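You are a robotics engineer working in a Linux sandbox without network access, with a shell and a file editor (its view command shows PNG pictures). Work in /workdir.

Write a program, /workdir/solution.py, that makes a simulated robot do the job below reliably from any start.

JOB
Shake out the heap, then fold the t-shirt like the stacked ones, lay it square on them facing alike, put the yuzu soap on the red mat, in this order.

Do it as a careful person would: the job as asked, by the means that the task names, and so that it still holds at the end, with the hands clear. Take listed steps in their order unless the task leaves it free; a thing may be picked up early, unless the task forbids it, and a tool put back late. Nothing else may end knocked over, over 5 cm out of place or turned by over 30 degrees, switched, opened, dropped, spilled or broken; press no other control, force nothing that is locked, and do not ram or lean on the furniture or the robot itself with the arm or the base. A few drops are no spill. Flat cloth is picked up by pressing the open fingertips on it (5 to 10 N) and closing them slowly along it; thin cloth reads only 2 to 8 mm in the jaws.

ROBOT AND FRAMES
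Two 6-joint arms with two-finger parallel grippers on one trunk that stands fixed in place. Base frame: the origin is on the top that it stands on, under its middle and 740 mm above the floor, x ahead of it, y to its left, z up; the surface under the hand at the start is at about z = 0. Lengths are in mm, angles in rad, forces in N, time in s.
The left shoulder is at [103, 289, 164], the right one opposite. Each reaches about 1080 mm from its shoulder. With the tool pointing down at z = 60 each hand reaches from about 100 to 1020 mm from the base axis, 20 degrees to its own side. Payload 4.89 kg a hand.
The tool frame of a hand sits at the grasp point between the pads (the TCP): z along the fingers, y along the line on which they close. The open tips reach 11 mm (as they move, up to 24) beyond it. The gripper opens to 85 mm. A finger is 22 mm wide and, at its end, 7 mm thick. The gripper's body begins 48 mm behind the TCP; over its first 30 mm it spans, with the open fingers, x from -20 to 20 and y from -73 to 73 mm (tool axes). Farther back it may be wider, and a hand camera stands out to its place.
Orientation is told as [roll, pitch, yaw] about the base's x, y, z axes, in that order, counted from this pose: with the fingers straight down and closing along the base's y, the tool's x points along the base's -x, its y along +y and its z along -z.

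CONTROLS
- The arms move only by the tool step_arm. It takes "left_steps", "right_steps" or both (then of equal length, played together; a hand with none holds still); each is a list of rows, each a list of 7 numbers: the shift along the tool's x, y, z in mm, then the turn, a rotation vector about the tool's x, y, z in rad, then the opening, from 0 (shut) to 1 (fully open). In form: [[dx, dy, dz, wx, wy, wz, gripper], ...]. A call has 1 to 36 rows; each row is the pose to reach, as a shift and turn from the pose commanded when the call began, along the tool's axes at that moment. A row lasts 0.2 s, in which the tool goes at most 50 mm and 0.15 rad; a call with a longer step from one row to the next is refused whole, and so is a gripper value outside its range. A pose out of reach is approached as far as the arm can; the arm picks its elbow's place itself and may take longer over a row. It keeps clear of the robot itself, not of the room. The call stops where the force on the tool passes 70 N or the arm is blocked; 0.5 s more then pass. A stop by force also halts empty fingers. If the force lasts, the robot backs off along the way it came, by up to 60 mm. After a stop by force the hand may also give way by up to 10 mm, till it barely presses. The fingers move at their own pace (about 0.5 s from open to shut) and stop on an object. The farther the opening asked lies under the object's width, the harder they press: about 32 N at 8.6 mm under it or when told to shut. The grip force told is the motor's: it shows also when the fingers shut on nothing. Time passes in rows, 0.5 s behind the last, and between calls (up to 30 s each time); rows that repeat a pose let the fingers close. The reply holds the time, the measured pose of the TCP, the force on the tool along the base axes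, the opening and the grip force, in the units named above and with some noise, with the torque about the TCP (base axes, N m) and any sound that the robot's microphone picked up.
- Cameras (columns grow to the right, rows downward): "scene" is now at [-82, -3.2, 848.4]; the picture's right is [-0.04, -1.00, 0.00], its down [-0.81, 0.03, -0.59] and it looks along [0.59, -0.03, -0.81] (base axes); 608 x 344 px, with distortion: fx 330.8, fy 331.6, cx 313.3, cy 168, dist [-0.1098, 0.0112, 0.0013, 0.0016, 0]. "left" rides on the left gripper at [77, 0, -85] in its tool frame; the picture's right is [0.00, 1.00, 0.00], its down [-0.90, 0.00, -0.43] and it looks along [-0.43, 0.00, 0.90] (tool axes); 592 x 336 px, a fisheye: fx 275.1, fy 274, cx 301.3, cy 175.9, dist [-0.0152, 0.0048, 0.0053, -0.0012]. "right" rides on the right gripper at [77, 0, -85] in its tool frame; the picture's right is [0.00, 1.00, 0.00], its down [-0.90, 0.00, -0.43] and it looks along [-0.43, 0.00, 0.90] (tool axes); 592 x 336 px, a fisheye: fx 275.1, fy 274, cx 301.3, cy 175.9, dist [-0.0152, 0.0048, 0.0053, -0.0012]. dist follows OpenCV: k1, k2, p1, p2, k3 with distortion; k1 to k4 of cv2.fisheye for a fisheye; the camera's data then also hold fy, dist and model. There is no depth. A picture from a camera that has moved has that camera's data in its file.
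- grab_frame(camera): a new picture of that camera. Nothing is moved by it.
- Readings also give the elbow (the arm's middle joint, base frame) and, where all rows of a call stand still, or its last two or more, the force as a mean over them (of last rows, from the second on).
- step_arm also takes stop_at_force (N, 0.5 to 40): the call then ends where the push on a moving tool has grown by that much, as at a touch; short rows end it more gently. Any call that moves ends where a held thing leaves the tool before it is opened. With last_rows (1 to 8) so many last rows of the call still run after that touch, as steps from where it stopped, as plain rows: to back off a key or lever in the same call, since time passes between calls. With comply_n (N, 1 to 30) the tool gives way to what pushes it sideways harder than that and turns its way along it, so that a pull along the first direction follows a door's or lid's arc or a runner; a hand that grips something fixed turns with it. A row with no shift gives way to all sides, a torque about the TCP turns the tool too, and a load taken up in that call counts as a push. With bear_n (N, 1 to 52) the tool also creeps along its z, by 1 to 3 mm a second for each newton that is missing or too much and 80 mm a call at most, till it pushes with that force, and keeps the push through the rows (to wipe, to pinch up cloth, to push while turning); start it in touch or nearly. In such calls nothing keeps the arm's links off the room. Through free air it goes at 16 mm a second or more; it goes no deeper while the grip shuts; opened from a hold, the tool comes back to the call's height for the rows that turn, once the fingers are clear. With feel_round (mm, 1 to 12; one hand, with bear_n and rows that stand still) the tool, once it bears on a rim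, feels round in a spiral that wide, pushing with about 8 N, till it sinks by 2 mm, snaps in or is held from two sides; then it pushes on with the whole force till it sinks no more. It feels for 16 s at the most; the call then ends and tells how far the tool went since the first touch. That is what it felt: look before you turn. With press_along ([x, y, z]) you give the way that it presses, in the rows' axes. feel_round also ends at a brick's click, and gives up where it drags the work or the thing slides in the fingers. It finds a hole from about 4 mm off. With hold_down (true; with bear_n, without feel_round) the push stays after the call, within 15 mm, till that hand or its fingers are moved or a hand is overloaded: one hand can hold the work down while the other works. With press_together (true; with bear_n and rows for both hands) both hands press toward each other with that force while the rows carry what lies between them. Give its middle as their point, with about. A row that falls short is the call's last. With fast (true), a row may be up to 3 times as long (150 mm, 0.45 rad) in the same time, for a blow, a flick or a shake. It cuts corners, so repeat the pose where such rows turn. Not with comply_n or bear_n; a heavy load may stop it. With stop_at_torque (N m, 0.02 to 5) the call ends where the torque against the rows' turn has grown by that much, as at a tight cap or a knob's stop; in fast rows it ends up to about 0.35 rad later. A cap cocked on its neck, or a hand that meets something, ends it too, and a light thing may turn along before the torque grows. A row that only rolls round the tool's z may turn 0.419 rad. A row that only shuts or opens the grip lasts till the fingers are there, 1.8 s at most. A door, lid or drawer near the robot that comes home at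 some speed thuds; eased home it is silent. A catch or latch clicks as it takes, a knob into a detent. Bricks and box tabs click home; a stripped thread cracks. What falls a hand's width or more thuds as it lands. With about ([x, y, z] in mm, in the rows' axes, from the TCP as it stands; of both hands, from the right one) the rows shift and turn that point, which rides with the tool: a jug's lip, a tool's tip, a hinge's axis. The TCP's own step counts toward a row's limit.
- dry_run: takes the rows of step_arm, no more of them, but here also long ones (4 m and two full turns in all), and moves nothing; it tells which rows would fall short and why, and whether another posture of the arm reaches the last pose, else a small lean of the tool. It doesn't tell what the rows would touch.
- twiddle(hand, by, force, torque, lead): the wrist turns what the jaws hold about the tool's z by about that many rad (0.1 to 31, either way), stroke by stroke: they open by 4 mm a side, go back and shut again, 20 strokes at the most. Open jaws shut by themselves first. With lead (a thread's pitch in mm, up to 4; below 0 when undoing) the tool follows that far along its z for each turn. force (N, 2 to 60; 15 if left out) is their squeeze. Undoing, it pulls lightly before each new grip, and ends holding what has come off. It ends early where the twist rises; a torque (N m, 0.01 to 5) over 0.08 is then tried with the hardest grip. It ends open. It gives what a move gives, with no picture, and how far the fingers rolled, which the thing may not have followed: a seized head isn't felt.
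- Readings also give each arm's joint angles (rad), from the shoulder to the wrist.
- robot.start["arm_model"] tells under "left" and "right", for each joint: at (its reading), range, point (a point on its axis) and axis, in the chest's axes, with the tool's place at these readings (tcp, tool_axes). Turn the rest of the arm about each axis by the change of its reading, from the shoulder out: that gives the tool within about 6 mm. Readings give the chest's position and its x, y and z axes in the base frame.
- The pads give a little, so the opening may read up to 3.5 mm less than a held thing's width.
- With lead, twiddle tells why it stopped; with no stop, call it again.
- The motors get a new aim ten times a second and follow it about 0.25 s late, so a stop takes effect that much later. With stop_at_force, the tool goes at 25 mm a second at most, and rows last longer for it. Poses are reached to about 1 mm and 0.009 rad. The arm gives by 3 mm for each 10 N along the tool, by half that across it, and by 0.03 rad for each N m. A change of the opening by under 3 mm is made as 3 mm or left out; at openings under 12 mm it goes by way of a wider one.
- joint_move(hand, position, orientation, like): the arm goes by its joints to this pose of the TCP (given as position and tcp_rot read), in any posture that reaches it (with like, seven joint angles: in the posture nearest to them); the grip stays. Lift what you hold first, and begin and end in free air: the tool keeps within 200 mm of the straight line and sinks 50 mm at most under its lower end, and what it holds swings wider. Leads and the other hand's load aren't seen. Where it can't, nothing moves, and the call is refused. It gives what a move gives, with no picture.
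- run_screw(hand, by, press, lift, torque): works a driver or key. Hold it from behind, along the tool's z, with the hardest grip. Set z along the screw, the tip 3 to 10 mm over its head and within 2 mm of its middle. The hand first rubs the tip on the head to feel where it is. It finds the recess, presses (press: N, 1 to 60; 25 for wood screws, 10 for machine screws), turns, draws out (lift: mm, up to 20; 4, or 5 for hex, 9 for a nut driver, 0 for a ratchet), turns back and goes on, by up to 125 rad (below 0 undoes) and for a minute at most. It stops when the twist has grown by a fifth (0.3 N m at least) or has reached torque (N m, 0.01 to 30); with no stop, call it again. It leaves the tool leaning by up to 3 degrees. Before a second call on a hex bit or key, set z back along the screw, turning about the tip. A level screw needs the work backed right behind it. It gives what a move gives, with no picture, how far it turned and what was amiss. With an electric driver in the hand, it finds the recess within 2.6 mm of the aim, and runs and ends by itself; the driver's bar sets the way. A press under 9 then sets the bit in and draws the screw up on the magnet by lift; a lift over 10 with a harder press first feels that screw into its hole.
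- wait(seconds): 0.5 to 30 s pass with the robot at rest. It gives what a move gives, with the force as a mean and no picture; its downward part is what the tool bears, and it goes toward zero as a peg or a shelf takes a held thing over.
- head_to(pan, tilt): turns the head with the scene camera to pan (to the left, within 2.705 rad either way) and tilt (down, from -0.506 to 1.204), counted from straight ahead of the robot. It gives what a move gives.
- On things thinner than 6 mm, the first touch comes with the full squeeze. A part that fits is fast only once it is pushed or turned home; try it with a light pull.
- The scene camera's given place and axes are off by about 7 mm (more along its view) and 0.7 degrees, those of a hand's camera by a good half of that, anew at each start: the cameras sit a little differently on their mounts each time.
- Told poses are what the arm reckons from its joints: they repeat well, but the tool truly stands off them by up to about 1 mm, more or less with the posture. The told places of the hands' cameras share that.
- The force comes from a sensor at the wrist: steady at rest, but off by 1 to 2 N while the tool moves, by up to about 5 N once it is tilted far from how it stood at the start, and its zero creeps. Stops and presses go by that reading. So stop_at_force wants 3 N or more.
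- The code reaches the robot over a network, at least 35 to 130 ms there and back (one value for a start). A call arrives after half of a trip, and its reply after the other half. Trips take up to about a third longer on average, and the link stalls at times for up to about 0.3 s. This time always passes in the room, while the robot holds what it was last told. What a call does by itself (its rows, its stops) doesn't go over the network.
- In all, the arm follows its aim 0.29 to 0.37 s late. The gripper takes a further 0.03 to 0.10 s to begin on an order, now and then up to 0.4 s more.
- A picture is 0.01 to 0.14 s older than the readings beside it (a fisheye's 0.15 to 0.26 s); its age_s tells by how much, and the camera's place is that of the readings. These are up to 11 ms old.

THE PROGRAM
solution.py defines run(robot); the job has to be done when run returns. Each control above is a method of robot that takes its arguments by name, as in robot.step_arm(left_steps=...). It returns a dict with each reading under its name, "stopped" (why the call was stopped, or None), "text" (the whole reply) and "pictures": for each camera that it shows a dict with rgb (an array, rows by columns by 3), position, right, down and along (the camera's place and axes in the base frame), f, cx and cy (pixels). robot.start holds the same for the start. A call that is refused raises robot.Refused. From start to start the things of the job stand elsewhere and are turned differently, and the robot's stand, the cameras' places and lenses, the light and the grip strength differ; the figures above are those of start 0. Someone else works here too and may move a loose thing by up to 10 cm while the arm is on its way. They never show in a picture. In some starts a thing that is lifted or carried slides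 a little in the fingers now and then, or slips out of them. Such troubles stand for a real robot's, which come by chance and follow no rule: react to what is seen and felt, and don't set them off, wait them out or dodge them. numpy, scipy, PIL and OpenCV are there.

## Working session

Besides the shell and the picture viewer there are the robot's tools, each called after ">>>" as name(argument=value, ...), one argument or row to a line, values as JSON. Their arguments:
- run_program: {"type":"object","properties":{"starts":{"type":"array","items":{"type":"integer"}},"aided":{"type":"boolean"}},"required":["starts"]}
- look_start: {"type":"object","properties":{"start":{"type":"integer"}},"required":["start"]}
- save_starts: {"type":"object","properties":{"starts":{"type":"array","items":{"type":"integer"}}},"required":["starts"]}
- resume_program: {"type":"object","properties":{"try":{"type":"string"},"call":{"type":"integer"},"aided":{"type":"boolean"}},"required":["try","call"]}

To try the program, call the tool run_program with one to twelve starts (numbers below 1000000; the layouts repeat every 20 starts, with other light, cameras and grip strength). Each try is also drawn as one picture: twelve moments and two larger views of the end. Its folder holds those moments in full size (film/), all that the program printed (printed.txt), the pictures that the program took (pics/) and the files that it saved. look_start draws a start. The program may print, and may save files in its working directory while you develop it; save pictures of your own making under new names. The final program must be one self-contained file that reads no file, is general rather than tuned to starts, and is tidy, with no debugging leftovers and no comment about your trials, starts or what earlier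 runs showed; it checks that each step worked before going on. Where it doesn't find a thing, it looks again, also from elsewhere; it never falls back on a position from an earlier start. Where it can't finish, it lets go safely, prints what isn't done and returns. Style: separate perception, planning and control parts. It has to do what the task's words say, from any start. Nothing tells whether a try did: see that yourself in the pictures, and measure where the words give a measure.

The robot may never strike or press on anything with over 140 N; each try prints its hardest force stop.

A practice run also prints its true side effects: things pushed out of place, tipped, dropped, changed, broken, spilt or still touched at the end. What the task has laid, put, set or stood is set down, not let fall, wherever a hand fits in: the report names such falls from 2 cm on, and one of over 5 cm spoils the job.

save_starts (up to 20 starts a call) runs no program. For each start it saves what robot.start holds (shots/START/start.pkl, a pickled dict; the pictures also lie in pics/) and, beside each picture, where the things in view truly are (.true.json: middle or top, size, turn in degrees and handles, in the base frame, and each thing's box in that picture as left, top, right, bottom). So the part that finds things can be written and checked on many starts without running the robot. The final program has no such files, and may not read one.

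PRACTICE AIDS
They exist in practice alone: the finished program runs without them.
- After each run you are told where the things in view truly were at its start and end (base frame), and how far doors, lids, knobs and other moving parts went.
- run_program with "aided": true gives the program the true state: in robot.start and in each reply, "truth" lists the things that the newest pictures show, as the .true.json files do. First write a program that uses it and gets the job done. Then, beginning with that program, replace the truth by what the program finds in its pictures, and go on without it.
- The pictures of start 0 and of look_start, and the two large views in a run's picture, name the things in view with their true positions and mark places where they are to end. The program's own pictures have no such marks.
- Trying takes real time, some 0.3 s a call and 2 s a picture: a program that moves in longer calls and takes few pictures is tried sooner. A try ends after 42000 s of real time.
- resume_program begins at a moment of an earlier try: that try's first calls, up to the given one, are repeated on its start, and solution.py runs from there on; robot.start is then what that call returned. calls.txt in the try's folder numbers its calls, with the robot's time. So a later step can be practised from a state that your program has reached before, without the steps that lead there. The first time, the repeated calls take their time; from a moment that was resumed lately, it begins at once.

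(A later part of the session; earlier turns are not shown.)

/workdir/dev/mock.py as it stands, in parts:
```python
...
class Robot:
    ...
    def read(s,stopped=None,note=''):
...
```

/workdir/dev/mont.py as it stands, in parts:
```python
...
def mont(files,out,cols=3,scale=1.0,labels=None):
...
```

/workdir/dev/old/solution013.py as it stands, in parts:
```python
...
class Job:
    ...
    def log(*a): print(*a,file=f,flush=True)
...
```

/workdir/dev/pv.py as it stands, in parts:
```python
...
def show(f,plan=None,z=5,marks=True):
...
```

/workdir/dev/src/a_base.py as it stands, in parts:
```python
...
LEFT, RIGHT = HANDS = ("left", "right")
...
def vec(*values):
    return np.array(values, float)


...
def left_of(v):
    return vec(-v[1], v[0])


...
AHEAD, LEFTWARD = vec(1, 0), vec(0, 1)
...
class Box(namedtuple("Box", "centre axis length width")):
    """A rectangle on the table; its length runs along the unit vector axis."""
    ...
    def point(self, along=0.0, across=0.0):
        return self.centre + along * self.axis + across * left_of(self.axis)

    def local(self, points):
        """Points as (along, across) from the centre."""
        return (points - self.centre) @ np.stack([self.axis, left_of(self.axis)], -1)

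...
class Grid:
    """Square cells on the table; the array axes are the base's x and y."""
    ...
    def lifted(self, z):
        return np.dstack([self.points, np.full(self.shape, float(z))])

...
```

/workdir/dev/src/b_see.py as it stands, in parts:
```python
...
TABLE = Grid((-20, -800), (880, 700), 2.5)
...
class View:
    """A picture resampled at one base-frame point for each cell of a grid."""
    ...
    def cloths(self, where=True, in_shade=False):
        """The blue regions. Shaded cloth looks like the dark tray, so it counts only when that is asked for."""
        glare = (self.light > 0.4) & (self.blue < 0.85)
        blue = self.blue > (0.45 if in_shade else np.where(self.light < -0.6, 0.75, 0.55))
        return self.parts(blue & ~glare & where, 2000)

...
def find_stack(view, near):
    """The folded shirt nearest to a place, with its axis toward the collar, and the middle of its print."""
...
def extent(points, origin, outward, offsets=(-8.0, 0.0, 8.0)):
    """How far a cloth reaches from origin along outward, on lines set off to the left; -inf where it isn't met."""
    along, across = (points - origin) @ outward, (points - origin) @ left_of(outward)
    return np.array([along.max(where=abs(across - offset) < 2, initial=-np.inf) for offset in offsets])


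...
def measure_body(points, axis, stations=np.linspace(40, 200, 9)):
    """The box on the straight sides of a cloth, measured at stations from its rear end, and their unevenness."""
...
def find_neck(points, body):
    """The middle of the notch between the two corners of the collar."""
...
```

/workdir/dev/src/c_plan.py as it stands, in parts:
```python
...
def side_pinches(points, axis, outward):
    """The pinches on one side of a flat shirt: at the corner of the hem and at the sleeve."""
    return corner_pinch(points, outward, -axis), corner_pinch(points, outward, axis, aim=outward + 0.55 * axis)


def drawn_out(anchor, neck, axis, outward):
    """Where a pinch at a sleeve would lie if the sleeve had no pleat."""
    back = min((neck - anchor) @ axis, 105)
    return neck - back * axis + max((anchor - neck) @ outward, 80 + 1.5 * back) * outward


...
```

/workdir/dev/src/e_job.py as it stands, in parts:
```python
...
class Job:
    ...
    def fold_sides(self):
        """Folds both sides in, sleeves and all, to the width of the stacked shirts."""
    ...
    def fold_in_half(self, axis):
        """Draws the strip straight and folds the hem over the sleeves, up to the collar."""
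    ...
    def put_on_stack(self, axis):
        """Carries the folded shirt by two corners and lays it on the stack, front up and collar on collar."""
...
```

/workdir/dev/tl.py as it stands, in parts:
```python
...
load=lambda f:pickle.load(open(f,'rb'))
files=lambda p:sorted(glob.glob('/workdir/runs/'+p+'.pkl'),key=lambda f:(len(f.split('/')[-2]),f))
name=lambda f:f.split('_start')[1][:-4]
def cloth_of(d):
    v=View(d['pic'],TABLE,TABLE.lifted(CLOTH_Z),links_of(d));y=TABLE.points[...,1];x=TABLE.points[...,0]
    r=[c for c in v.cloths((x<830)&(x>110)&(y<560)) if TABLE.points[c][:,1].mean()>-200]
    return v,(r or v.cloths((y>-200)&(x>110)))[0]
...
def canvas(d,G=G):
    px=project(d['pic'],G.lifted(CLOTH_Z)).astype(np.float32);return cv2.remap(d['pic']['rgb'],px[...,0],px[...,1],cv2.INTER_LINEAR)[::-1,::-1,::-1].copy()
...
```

View /workdir/dev/b.png

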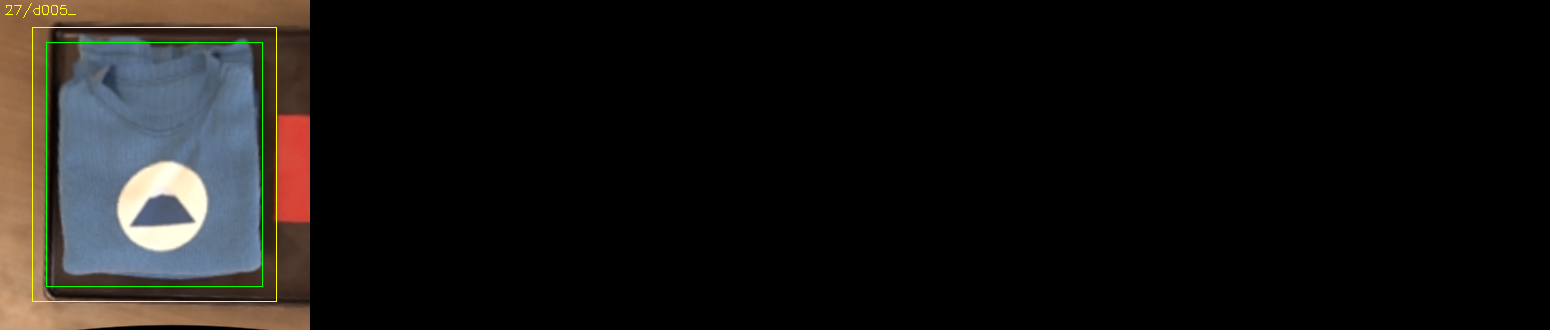

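View /workdir/runs/016_start27/film.png

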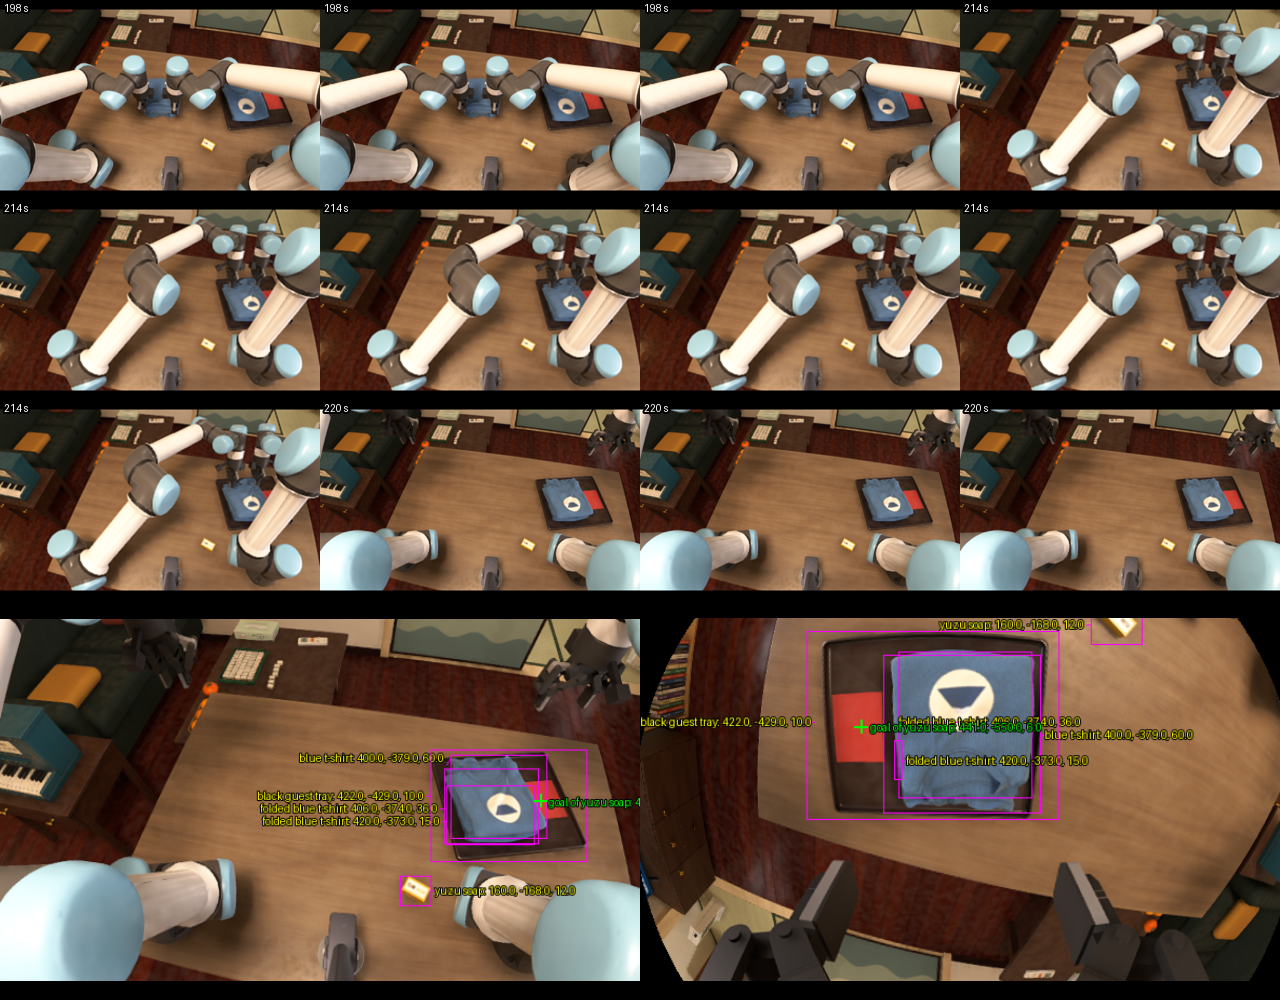

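```bash
cd /workdir/dev; python3 - <<'P'
from tl import *
from pv import show
ims=[];labs=[]
for r in('013_start23','013_start26','016_start27'):
    fs=files(r+'/d*');i=[k for k,f in enumerate(fs) if 'put_on_stack.let_go' in f or 'experiment.let_go' in f or 'check_pile' in f][0]
    for f in fs[i:]:
        d=load(f);t=d['truth'].get('blue t-shirt')
        print(name(f)[:60],t['centre'],t['top_z'],t.get('size'))
        if 'look_at_stack' in f or 'end' in f or 'down' in f: ims.append(show(f,marks=False));labs.append(name(f)[:40])
    print(d['truth'])
mont(ims,'a.png',3,1,labs)
P
```

```text
23/d064_put_on_stack.let_go+down_scene [483.0, -368.0, 62.0] 90.0 None
23/d065_put_on_stack.let_go+down_left [483.0, -368.0, 62.0] 90.0 None
23/d066_put_on_stack.let_go+down_right [483.0, -368.0, 62.0] 90.0 None
23/d067_check_pile.look_at_stack_right [482.0, -368.0, 62.0] 84.0 None
23/d068_look_at_stack_right [481.0, -369.0, 59.0] 87.0 None
23/d069_put_soap_on_mat.move_soap.search_soap_right [481.0, -369.0, 59.0] 87.0 None
23/d070_put_soap_on_mat.move_soap.mat_right [481.0, -369.0, 59.0] 87.0 None
23/d071_put_soap_on_mat.move_soap.take_soap_right [481.0, -369.0, 59.0] 87.0 None
23/d072_put_soap_on_mat.move_soap.take_soap_right [481.0, -369.0, 59.0] 87.0 None
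23/d073_put_soap_on_mat.move_soap.search_soap_right [481.0, -369.0, 59.0] 87.0 None
23/d074_put_soap_on_mat.move_soap.mat_right [481.0, -369.0, 59.0] 87.0 None
23/d075_+end_scene [481.0, -369.0, 59.0] 87.0 None
23/d076_+end_right [481.0, -369.0, 59.0] 87.0 None
{'blue t-shirt': {'name': 'blue t-shirt', 'centre': [481.0, -369.0, 59.0], 'corners': [[612.0, -260.0, 53.0], [375.0, -288.0, 58.0], [391.0, -476.0, 47.0], [621.0, -432.0, 51.0]], 'top_z': 87.0, 'own_corners': [[612.0, -320.0, 63.0], [608.0, -401.0, 54.0], [495.0, -330.0, 56.0], [499.0, -422.0, 59.0]], 'lies_open': 0.27, 'neck': [590.0, -335.0, 66.0]}, 'yuzu soap': {'name': 'yuzu soap', 'centre': [516.0, -543.0, 19.0], 'size': [58.0, 38.0, 24.0], 'yaw': -176.0, 'tilt': 0, 'foot_top_z': [7.0, 31.0]}, 'red mat': {'name': 'red mat', 'top': [516.0, -540.0, 6.0], 'size': [90.0, 120.0], 'yaw': -86.0}, 'folded blue t-shirt3': {'name': 'folded blue t-shirt', 'centre': [496.0, -361.0, 36.0], 'size': [215.0, 244.0, 21.0], 'yaw': -85.0, 'tilt': 0, 'foot_top_z': [26.0, 46.0]}, 'folded blue t-shirt1': {'name': 'folded blue t-shirt', 'centre': [508.0, -366.0, 15.0], 'size': [215.0, 244.0, 21.0], 'yaw': -87.0, 'tilt': 0, 'foot_top_z': [3.0, 27.0]}, 'black guest tray': {'name': 'black guest tray', 'centre': [507.0, -417.0, 10.0], 'size': [360.0, 310.0, 20.0], 'yaw': -86.0, 'tilt': 0, 'foot_top_z': [0.0, 20.0]}, 'empty plastic bottle': {'name': 'empty plastic bottle', 'centre': [865.0, 481.0, -260.0], 'size': [64.0, 62.0, 200.0], 'yaw': 2.0, 'tilt': 0, 'foot_top_z': [-360.0, -160.0]}}
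26/d066_put_on_stack.let_go+down_scene [502.0, -390.0, 61.0] 89.0 None
26/d067_put_on_stack.let_go+down_left [502.0, -390.0, 61.0] 89.0 None
26/d068_put_on_stack.let_go+down_right [502.0, -390.0, 61.0] 89.0 None
26/d069_check_pile.look_at_stack_right [501.0, -390.0, 61.0] 89.0 None
26/d070_look_at_stack_right [500.0, -390.0, 59.0] 81.0 None
26/d071_put_soap_on_mat.move_soap.search_soap_right [500.0, -390.0, 59.0] 81.0 None
26/d072_put_soap_on_mat.move_soap.mat_right [500.0, -390.0, 59.0] 81.0 None
26/d073_put_soap_on_mat.move_soap.take_soap_right [500.0, -390.0, 59.0] 81.0 None
26/d074_put_soap_on_mat.move_soap.take_soap_right [500.0, -390.0, 59.0] 81.0 None
26/d075_put_soap_on_mat.move_soap.search_soap_right [500.0, -390.0, 59.0] 81.0 None
26/d076_put_soap_on_mat.move_soap.mat_right [500.0, -390.0, 59.0] 81.0 None
26/d077_+end_scene [500.0, -390.0, 59.0] 81.0 None
26/d078_+end_right [500.0, -390.0, 59.0] 81.0 None
{'blue t-shirt': {'name': 'blue t-shirt', 'centre': [500.0, -390.0, 59.0], 'corners': [[631.0, -297.0, 54.0], [390.0, -308.0, 52.0], [411.0, -488.0, 53.0], [628.0, -479.0, 59.0]], 'top_z': 81.0, 'own_corners': [[627.0, -363.0, 63.0], [619.0, -422.0, 61.0], [529.0, -341.0, 56.0], [501.0, -407.0, 61.0]], 'lies_open': 0.24, 'neck': [614.0, -365.0, 63.0]}, 'yuzu soap': {'name': 'yuzu soap', 'centre': [506.0, -557.0, 19.0], 'size': [58.0, 38.0, 24.0], 'yaw': 173.0, 'tilt': 0, 'foot_top_z': [7.0, 31.0]}, 'red mat': {'name': 'red mat', 'top': [504.0, -557.0, 6.0], 'size': [90.0, 120.0], 'yaw': -96.0}, 'folded blue t-shirt3': {'name': 'folded blue t-shirt', 'centre': [517.0, -377.0, 36.0], 'size': [215.0, 244.0, 21.0], 'yaw': -95.0, 'tilt': 0, 'foot_top_z': [26.0, 46.0]}, 'folded blue t-shirt1': {'name': 'folded blue t-shirt', 'centre': [526.0, -392.0, 15.0], 'size':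 [215.0, 244.0, 21.0], 'yaw': -98.0, 'tilt': 0, 'foot_top_z': [3.0, 27.0]}, 'black guest tray': {'name': 'black guest tray', 'centre': [518.0, -435.0, 10.0], 'size': [360.0, 310.0, 20.0], 'yaw': -96.0, 'tilt': 0, 'foot_top_z': [0.0, 20.0]}, 'empty plastic bottle': {'name': 'empty plastic bottle', 'centre': [848.0, 481.0, -260.0], 'size': [64.0, 62.0, 200.0], 'yaw': 2.0, 'tilt': 0, 'foot_top_z': [-360.0, -160.0]}}
27/d005_experiment.check_pile.look_at_stack_right [400.0, -379.0, 60.0] 88.0 None
{'blue t-shirt': {'name': 'blue t-shirt', 'centre': [400.0, -379.0, 60.0], 'corners': [[522.0, -276.0, 55.0], [286.0, -303.0, 73.0], [325.0, -493.0, 67.0], [548.0, -442.0, 45.0]], 'top_z': 88.0, 'own_corners': [[524.0, -338.0, 61.0], [521.0, -383.0, 66.0], [413.0, -325.0, 56.0], [402.0, -425.0, 64.0]], 'lies_open': 0.26, 'neck': [504.0, -356.0, 59.0]}, 'yuzu soap': {'name': 'yuzu soap', 'centre': [160.0, -168.0, 12.0], 'size': [58.0, 38.0, 24.0], 'yaw': -117.0, 'tilt': 0, 'foot_top_z': [0.0, 24.0]}, 'red mat': {'name': 'red mat', 'top': [441.0, -550.0, 6.0], 'size': [90.0, 120.0], 'yaw': -81.0}, 'folded blue t-shirt3': {'name': 'folded blue t-shirt', 'centre': [406.0, -374.0, 36.0], 'size': [215.0, 244.0, 21.0], 'yaw': -80.0, 'tilt': 0, 'foot_top_z': [26.0, 46.0]}, 'folded blue t-shirt1': {'name': 'folded blue t-shirt', 'centre': [420.0, -373.0, 15.0], 'size': [215.0, 244.0, 21.0], 'yaw': -82.0, 'tilt': 0, 'foot_top_z': [3.0, 27.0]}, 'black guest tray': {'name': 'black guest tray', 'centre': [422.0, -429.0, 10.0], 'size': [360.0, 310.0, 20.0], 'yaw': -81.0, 'tilt': 0, 'foot_top_z': [0.0, 20.0]}}
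```

View /workdir/dev/a.png

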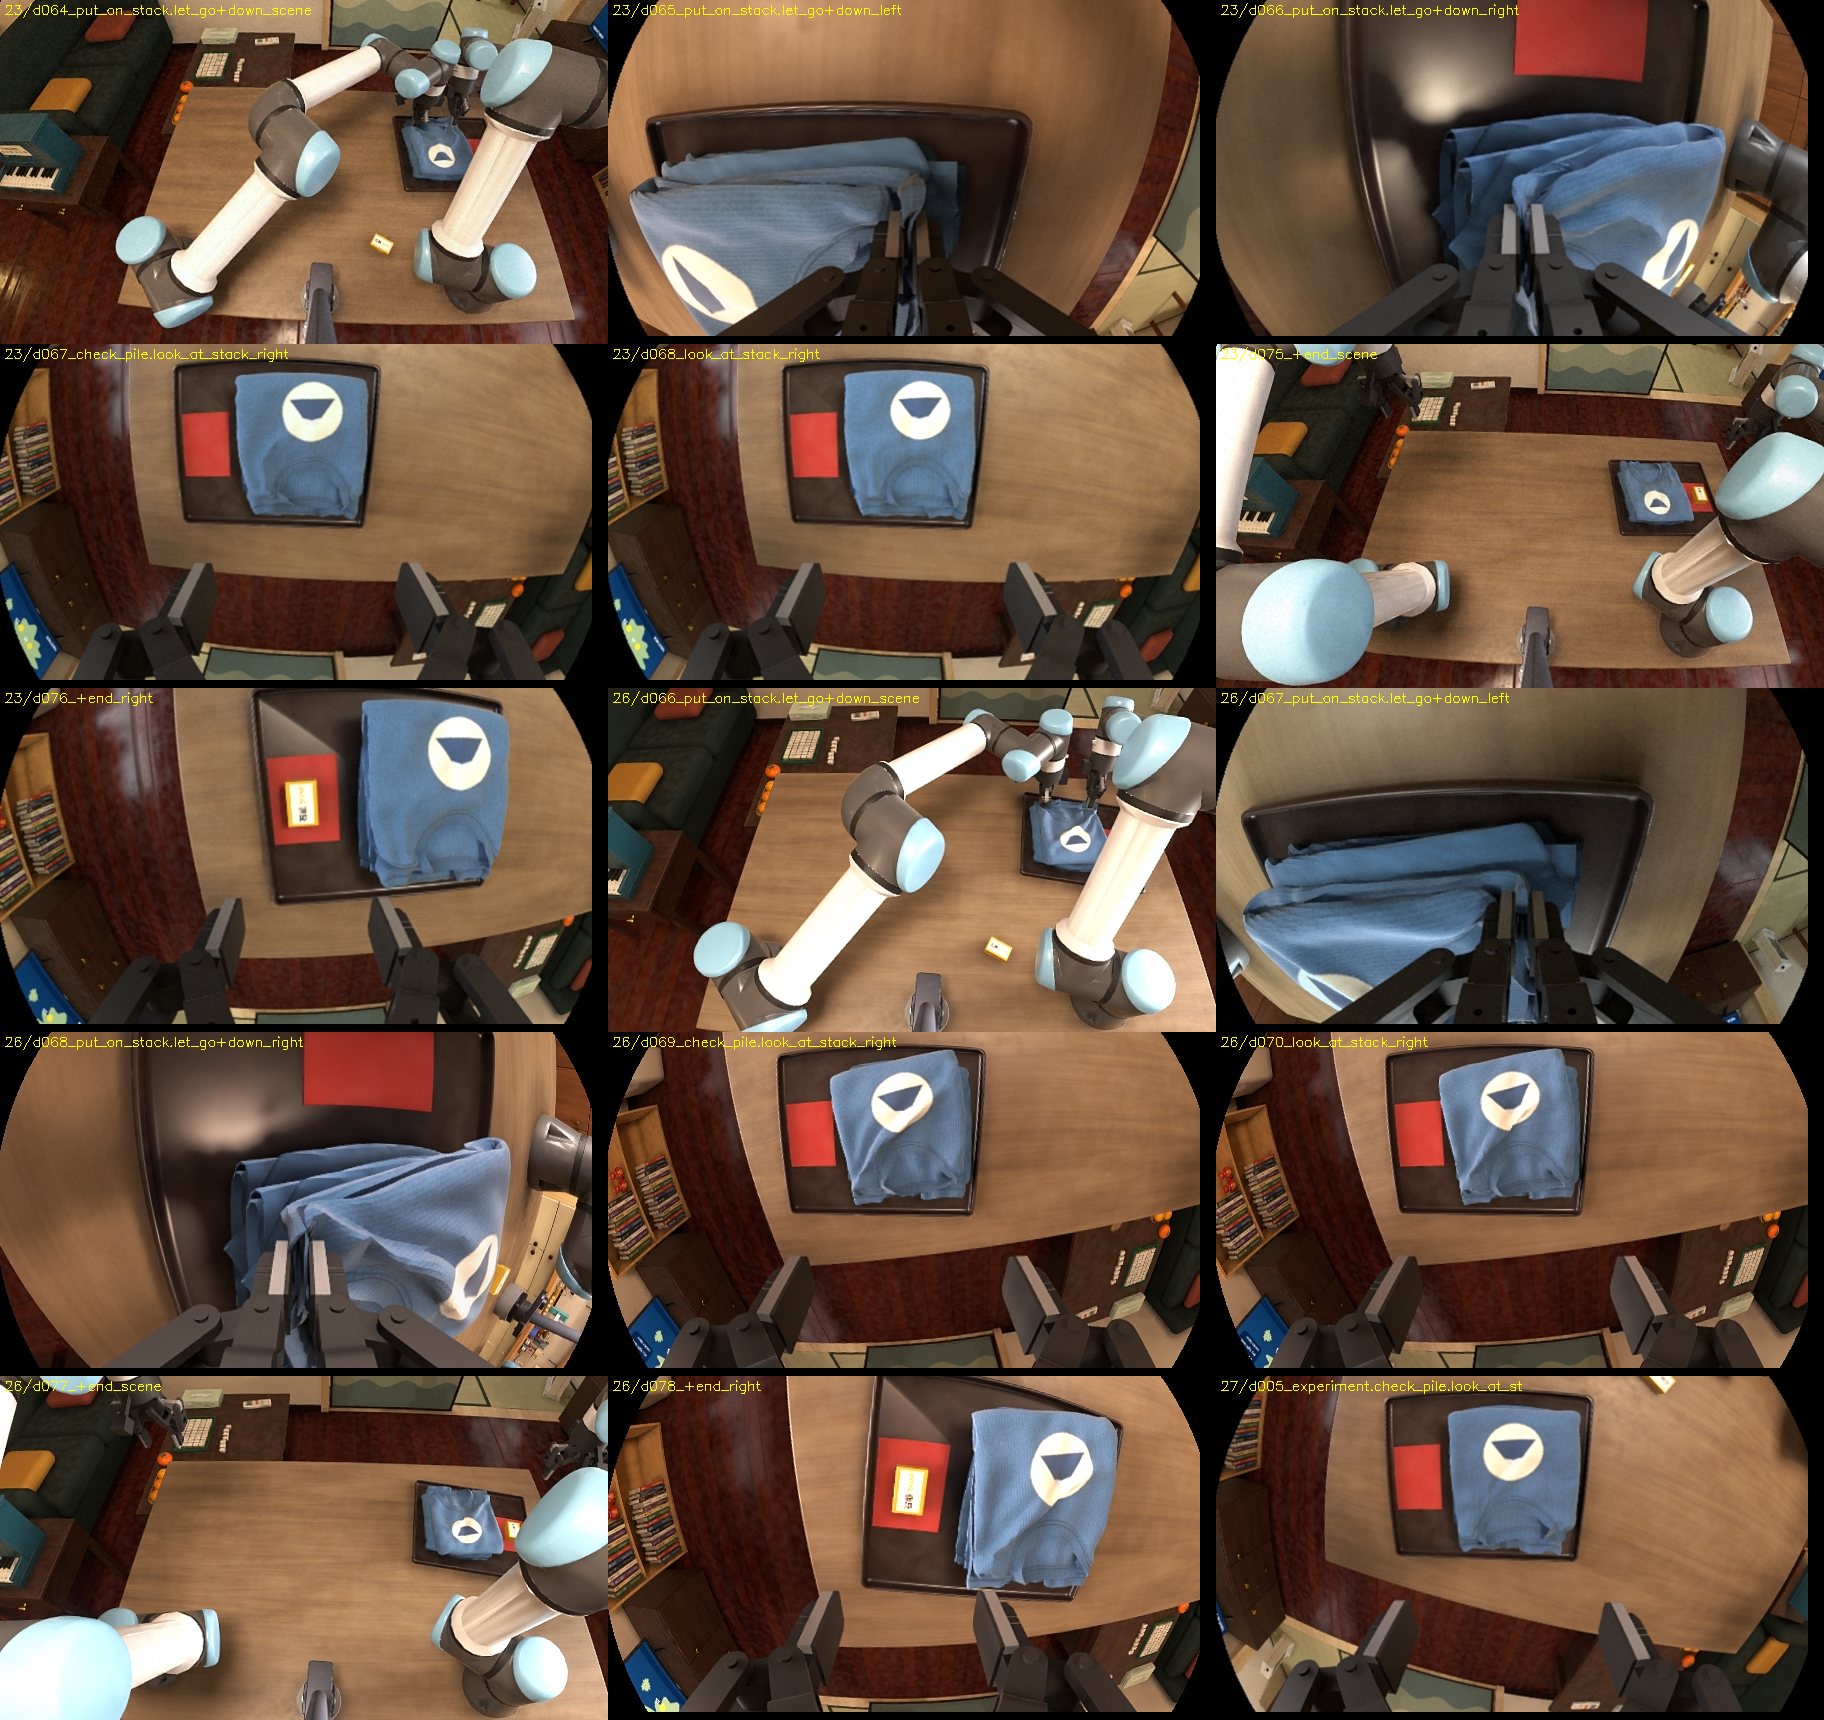

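```bash
cd /workdir/dev; cat > t.py <<'P'
from tl import *
exec(open('src/c_plan.py').read())
import re
for r,a in(('014',334),('015',351),('016',349)):
    for h,y in((LEFT,145),(RIGHT,0)):
        d=load(files(f'{r}_start27/*lift_{h}')[0]);c=vec(a,y);g=Grid(c-110,c+110,1.5);v=View(d['pic'],g,g.lifted(4),d['links2']);P=g.points[np.any(v.cloths(in_shade=True),0)]
        print(r,h,extent(P,c,-AHEAD,(-30,-15,0,15,30)))
ims=[];labs=[];G=Grid((150,-220),(740,400),2.)
for s in (20,21,23,24,26,27,29,32,35,38):
    fs=files(f'013_start{s}/*fold_sides.look_at_shirt_scene')[-2:]+files(f'013_start{s}/*fold_in_half.look_at_shirt_scene')[-1:]
    D=[load(f) for f in fs];P=[TABLE.points[cloth_of(d)[1]] for d in D]
    body,_=measure_body(P[0],-AHEAD);neck=body.point(body.length/2,body.local(find_neck(P[0],body))[1]/2);left=-left_of(body.axis);o=[]
    for p,w in zip(P,(left,-left)):
        sl=side_pinches(p,body.axis,w)[1];o.append((drawn_out(sl.anchor,neck,body.axis,w)-sl.anchor)@w)
    st=np.array([40,80,130,200,300,430.])
    print(s,'drawn',np.round(o),'left',extent(P[2],neck,left,-st).round(),'right',extent(P[2],neck,-left,st).round())
    ims+=[canvas(D[0],G),canvas(D[2],G)];labs+=[str(s)]*2
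mont(ims,'a.png',6,1,labs)
for f in files('013_start*/*put_on_stack.look_at_stack_right'):
    d=load(f);S=Box(*d['stack']);g=Grid(S.centre-330,S.centre+330,1.5);v=View(d['pic'],g,g.lifted(33),d['links2']);r=find_stack(v,S.centre);print(r[0].local(r[1]),end='')
P
python3 t.py
```

```text
014 left [ -inf -89.5 -37.  -16.   -2.5]
014 right [-70.  -73.  -79.  -82.  -89.5]
015 left [ -inf -77.5 -71.5 -80.5 -68.5]
015 right [-inf -inf -inf -inf -inf]
016 left [-inf -73. -67. -67. -64.]
016 right [-inf -inf -inf -inf -inf]
20 drawn [10.  2.] left [82. 83. 85. 85. 90. 89.] right [106. 109. 108. 113. 118. 117.]
21 drawn [4. 0.] left [87. 91. 93. 91. 94. 94.] right [111. 111. 112. 114. 113. 109.]
23 drawn [40. 15.] left [74. 77. 77. 81. 82. 83.] right [106. 108. 108. 107. 109. 110.]
24 drawn [ 4. 56.] left [ 96.  98.  98.  99. 103.  98.] right [59. 59. 62. 66. 70. 87.]
26 drawn [15.  9.] left [81. 83. 84. 85. 85. 87.] right [101. 100. 104. 103. 103. 101.]
27 drawn [23. 33.] left [99. 95. 90. 87. 88. 87.] right [88. 93. 92. 93. 95. 96.]
29 drawn [23. 11.] left [94. 97. 94. 93. 95. 96.] right [ 98. 101. 101.  99.  98. 106.]
32 drawn [8. 6.] left [85. 85. 84. 86. 92. 93.] right [105. 108. 106. 107. 105. 109.]
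35 drawn [33. 13.] left [75. 81. 84. 86. 88. 86.] right [105. 102. 106. 104. 107. 106.]
38 drawn [ 0. 24.] left [102. 102. 102. 100.  97.  92.] right [83. 85. 85. 83. 83. 83.]
[-33.3   8.2][-33.2   8.8][-33.2   8.7][-33.4   9.5][-34.   7.][-33.8   8.2][-33.6   8. ][-33.5   8.4][-33.4   8.6][-33.7   7.1]
```

View /workdir/dev/a.png

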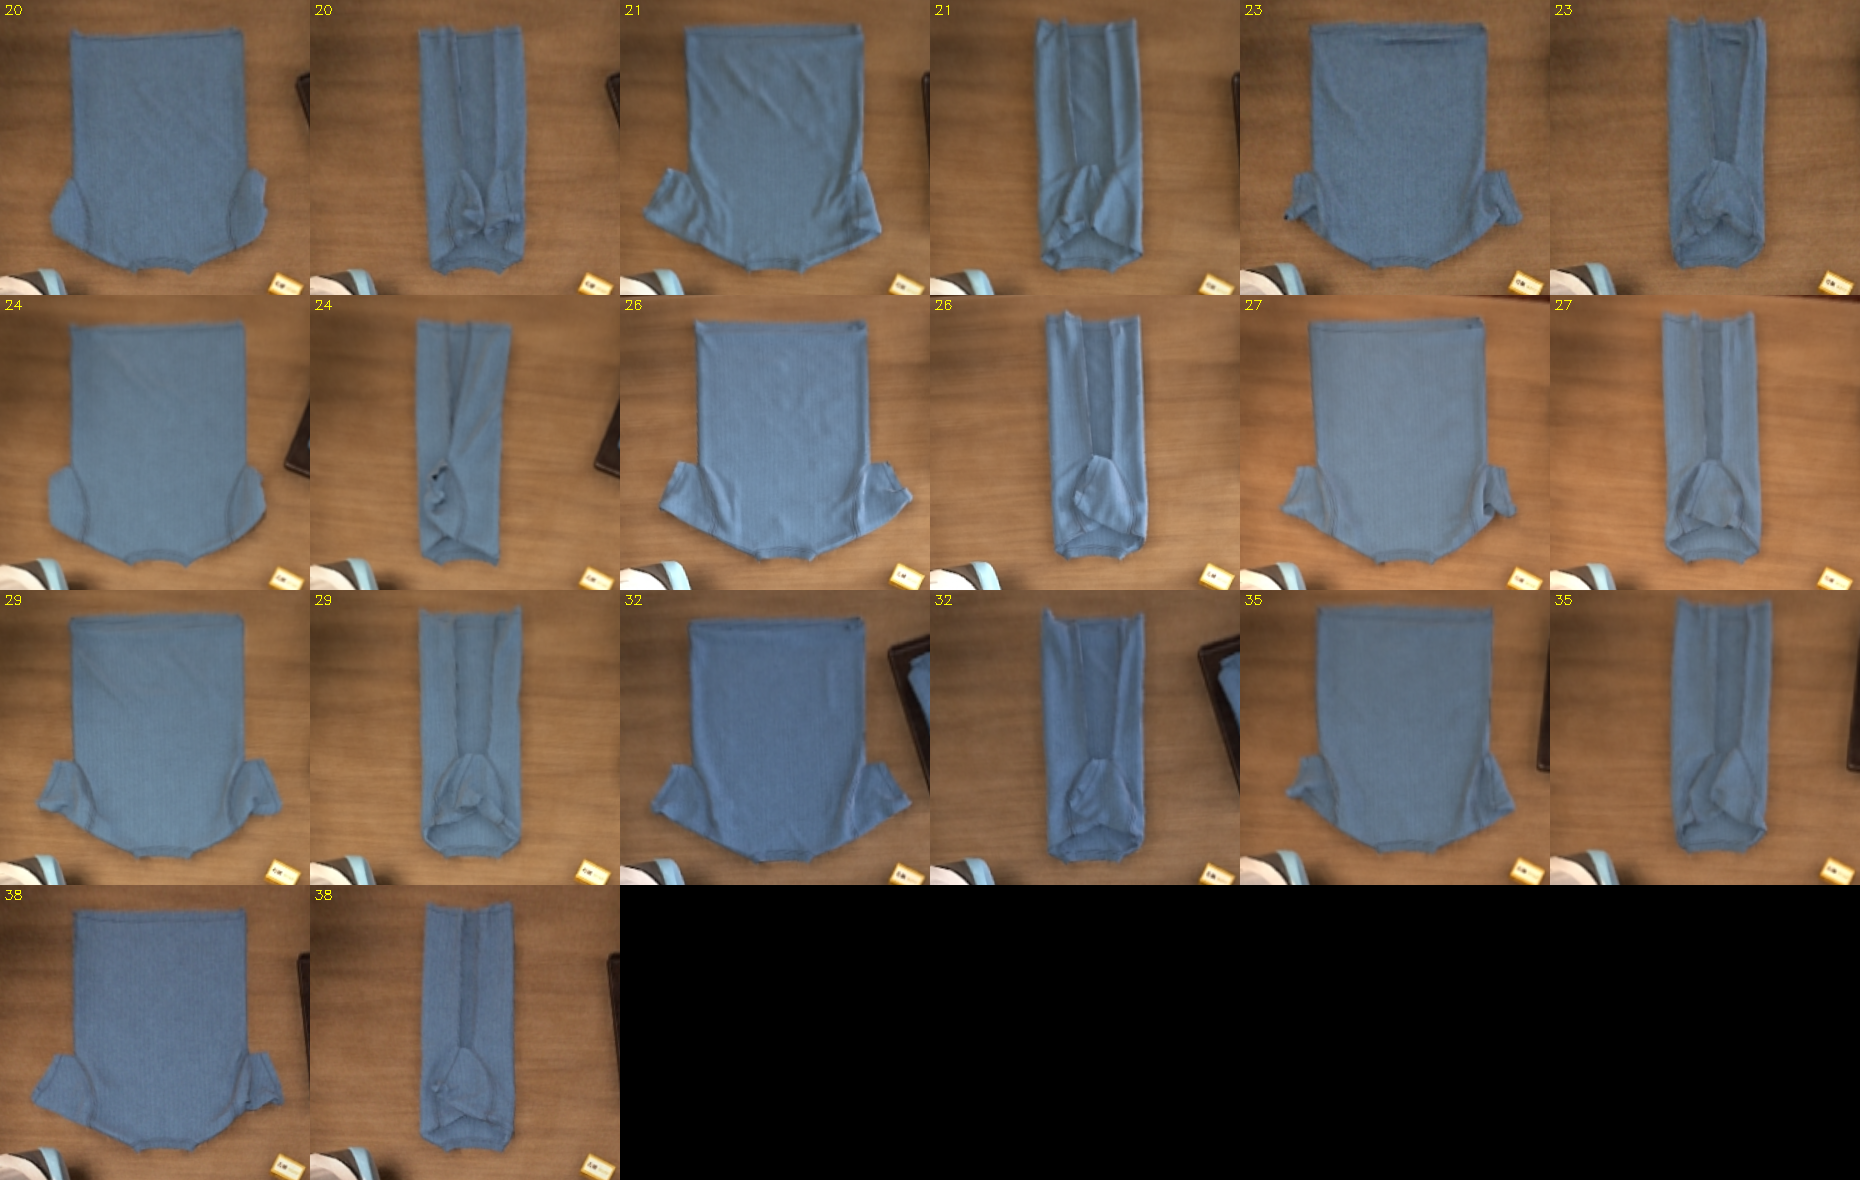

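```bash
cd /workdir/dev; grep -h "^idx" ../runs/013_start20/log.txt; grep -o "G.update.*" old/solution013.py | cut -c1-260; cat > t.py <<'P'
from tl import *
exec(open('src/c_plan.py').read())
import re
run=sys.argv[1]
for dd in sorted(glob.glob(f'/workdir/runs/{run}_start*')):
    s=dd.split('start')[1]
    fs=files(f'{run}_start{s}/*fold_sides.look_at_shirt_scene')[-2:]+files(f'{run}_start{s}/*fold_in_half.look_at_shirt_scene')[-1:]
    if len(fs)<3: continue
    D=[load(f) for f in fs];P=[TABLE.points[cloth_of(d)[1]] for d in D]
    body,_=measure_body(P[0],-AHEAD);nk=body.local(find_neck(P[0],body))[1];neck=body.point(body.length/2,nk/2);left=-left_of(body.axis)
    L=open(dd+'/log.txt').read();R=[(m[1],np.array(m[3].split(),float)) for m in re.finditer(r'fold_side.pinch_(\w+)\s*\n= refit \[(.*?)\] -> \[(.*?)\]',L)]
    st=np.array([60,130,250,430.])
    T=[d['truth'].get('blue t-shirt') for d in D]
    print(s,re.search(r"FOLD_BULGE': (\d+)|$",L)[1],'neck seen %.0f'%-nk,*(['true',np.round([(t['neck'][:2]-body.centre)@left for t in T]),'hem',np.round((np.array(T[0]['own_corners'])[:2,:2]-body.centre)@left)] if T[0] else []),'after1',extent(P[1],neck,left,-st).round(),'far side',extent(P[1],neck,-left,[300.]).round()-extent(P[0],neck,-left,[300.]).round(),'final',extent(P[2],neck,left,-st).round(),extent(P[2],neck,-left,st).round(),'refits',[(h[0],round(r[1])) for h,r in R])
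P
python3 t.py 013; cp t.py sides.py
```

```text
idx 20 {'HARD_LIMIT': 250, 'TIME_LIMIT': 150, 'PILE_TOLERANCE': 60, 'FOLD_TOLERANCE': 55, 'RISE': 0.6, 'FOLD_BULGE': 22, 'HEM_INSET': 30.0}
G.update(dict(HARD_LIMIT=250,TIME_LIMIT=150,PILE_TOLERANCE=60,FOLD_TOLERANCE=55,RISE=(0.6,0.8)[idx%2],FOLD_BULGE=(22,30)[idx//2%2],HEM_INSET=(38.,38.,30.)[idx%3])); log('idx',idx,dict(HARD_LIMIT=250,TIME_LIMIT=150,PILE_TOLERANCE=60,FOLD_TOLERANCE=55,RISE=(0.6,
20 22 neck seen 8 true [7. 7. 5.] hem [ 169. -161.] after1 [84. 85. 89. 91.] far side [-2.] final [82. 85. 89. 89.] [106. 108. 116. 117.] refits [('r', 1), ('l', 4), ('l', -3), ('r', 1)]
21 22 neck seen 8 true [ 9. 11. 10.] hem [ 173. -174.] after1 [87. 90. 88. 94.] far side [0.] final [89. 93. 93. 94.] [108. 112. 115. 109.] refits [('r', -5), ('l', -5), ('l', 0), ('r', -2)]
23 30 neck seen -8 true [-7. -6. -7.] hem [ 175. -160.] after1 [77. 77. 81. 85.] far side [0.] final [77. 77. 81. 83.] [108. 108. 106. 110.] refits [('r', 4), ('l', -5), ('l', 1), ('r', 0)]
24 22 neck seen 8 true [10. 11. 10.] hem [ 180. -161.] after1 [ 99. 100. 101. 101.] far side [0.] final [ 96.  98. 101.  98.] [59. 62. 67. 87.] refits [('r', 7), ('l', -4), ('l', 2)]
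26 30 neck seen 5 true [11. 13. 11.] hem [ 180. -161.] after1 [83. 84. 86. 89.] far side [0.] final [83. 84. 86. 87.] [ 99. 104. 101. 101.] refits [('r', 11), ('l', -11), ('l', 2), ('r', 10)]
27 30 neck seen 3 true [6. 7. 8.] hem [ 172. -161.] after1 [88. 85. 88. 89.] far side [-3.] final [98. 90. 90. 87.] [92. 92. 93. 96.] refits [('r', 3), ('l', 5), ('l', -1), ('r', -5)]
29 22 neck seen -5 true [-7. -7. -7.] hem [ 170. -160.] after1 [94. 94. 95. 99.] far side [0.] final [97. 94. 98. 96.] [101. 101. 100. 106.] refits [('r', 4), ('l', 4), ('l', -1), ('r', -1)]
32 22 neck seen -5 true [-3. -3. -4.] hem [ 169. -167.] after1 [85. 84. 90. 96.] far side [-2.] final [85. 84. 90. 93.] [105. 106. 105. 109.] refits [('r', 0), ('l', 0), ('l', -3), ('r', 1)]
35 30 neck seen -12 true [-12. -11. -12.] hem [ 178. -167.] after1 [78. 84. 87. 89.] far side [-3.] final [78. 84. 87. 86.] [100. 106. 103. 106.] refits [('r', 6), ('l', -5), ('l', 2), ('r', 0)]
38 30 neck seen -7 true [-3. -2. -2.] hem [ 178. -156.] after1 [102. 100. 100.  95.] far side [0.] final [102. 102. 100.  92.] [83. 85. 83. 83.] refits [('r', 8), ('l', 6), ('l', 4), ('r', 6)]
```

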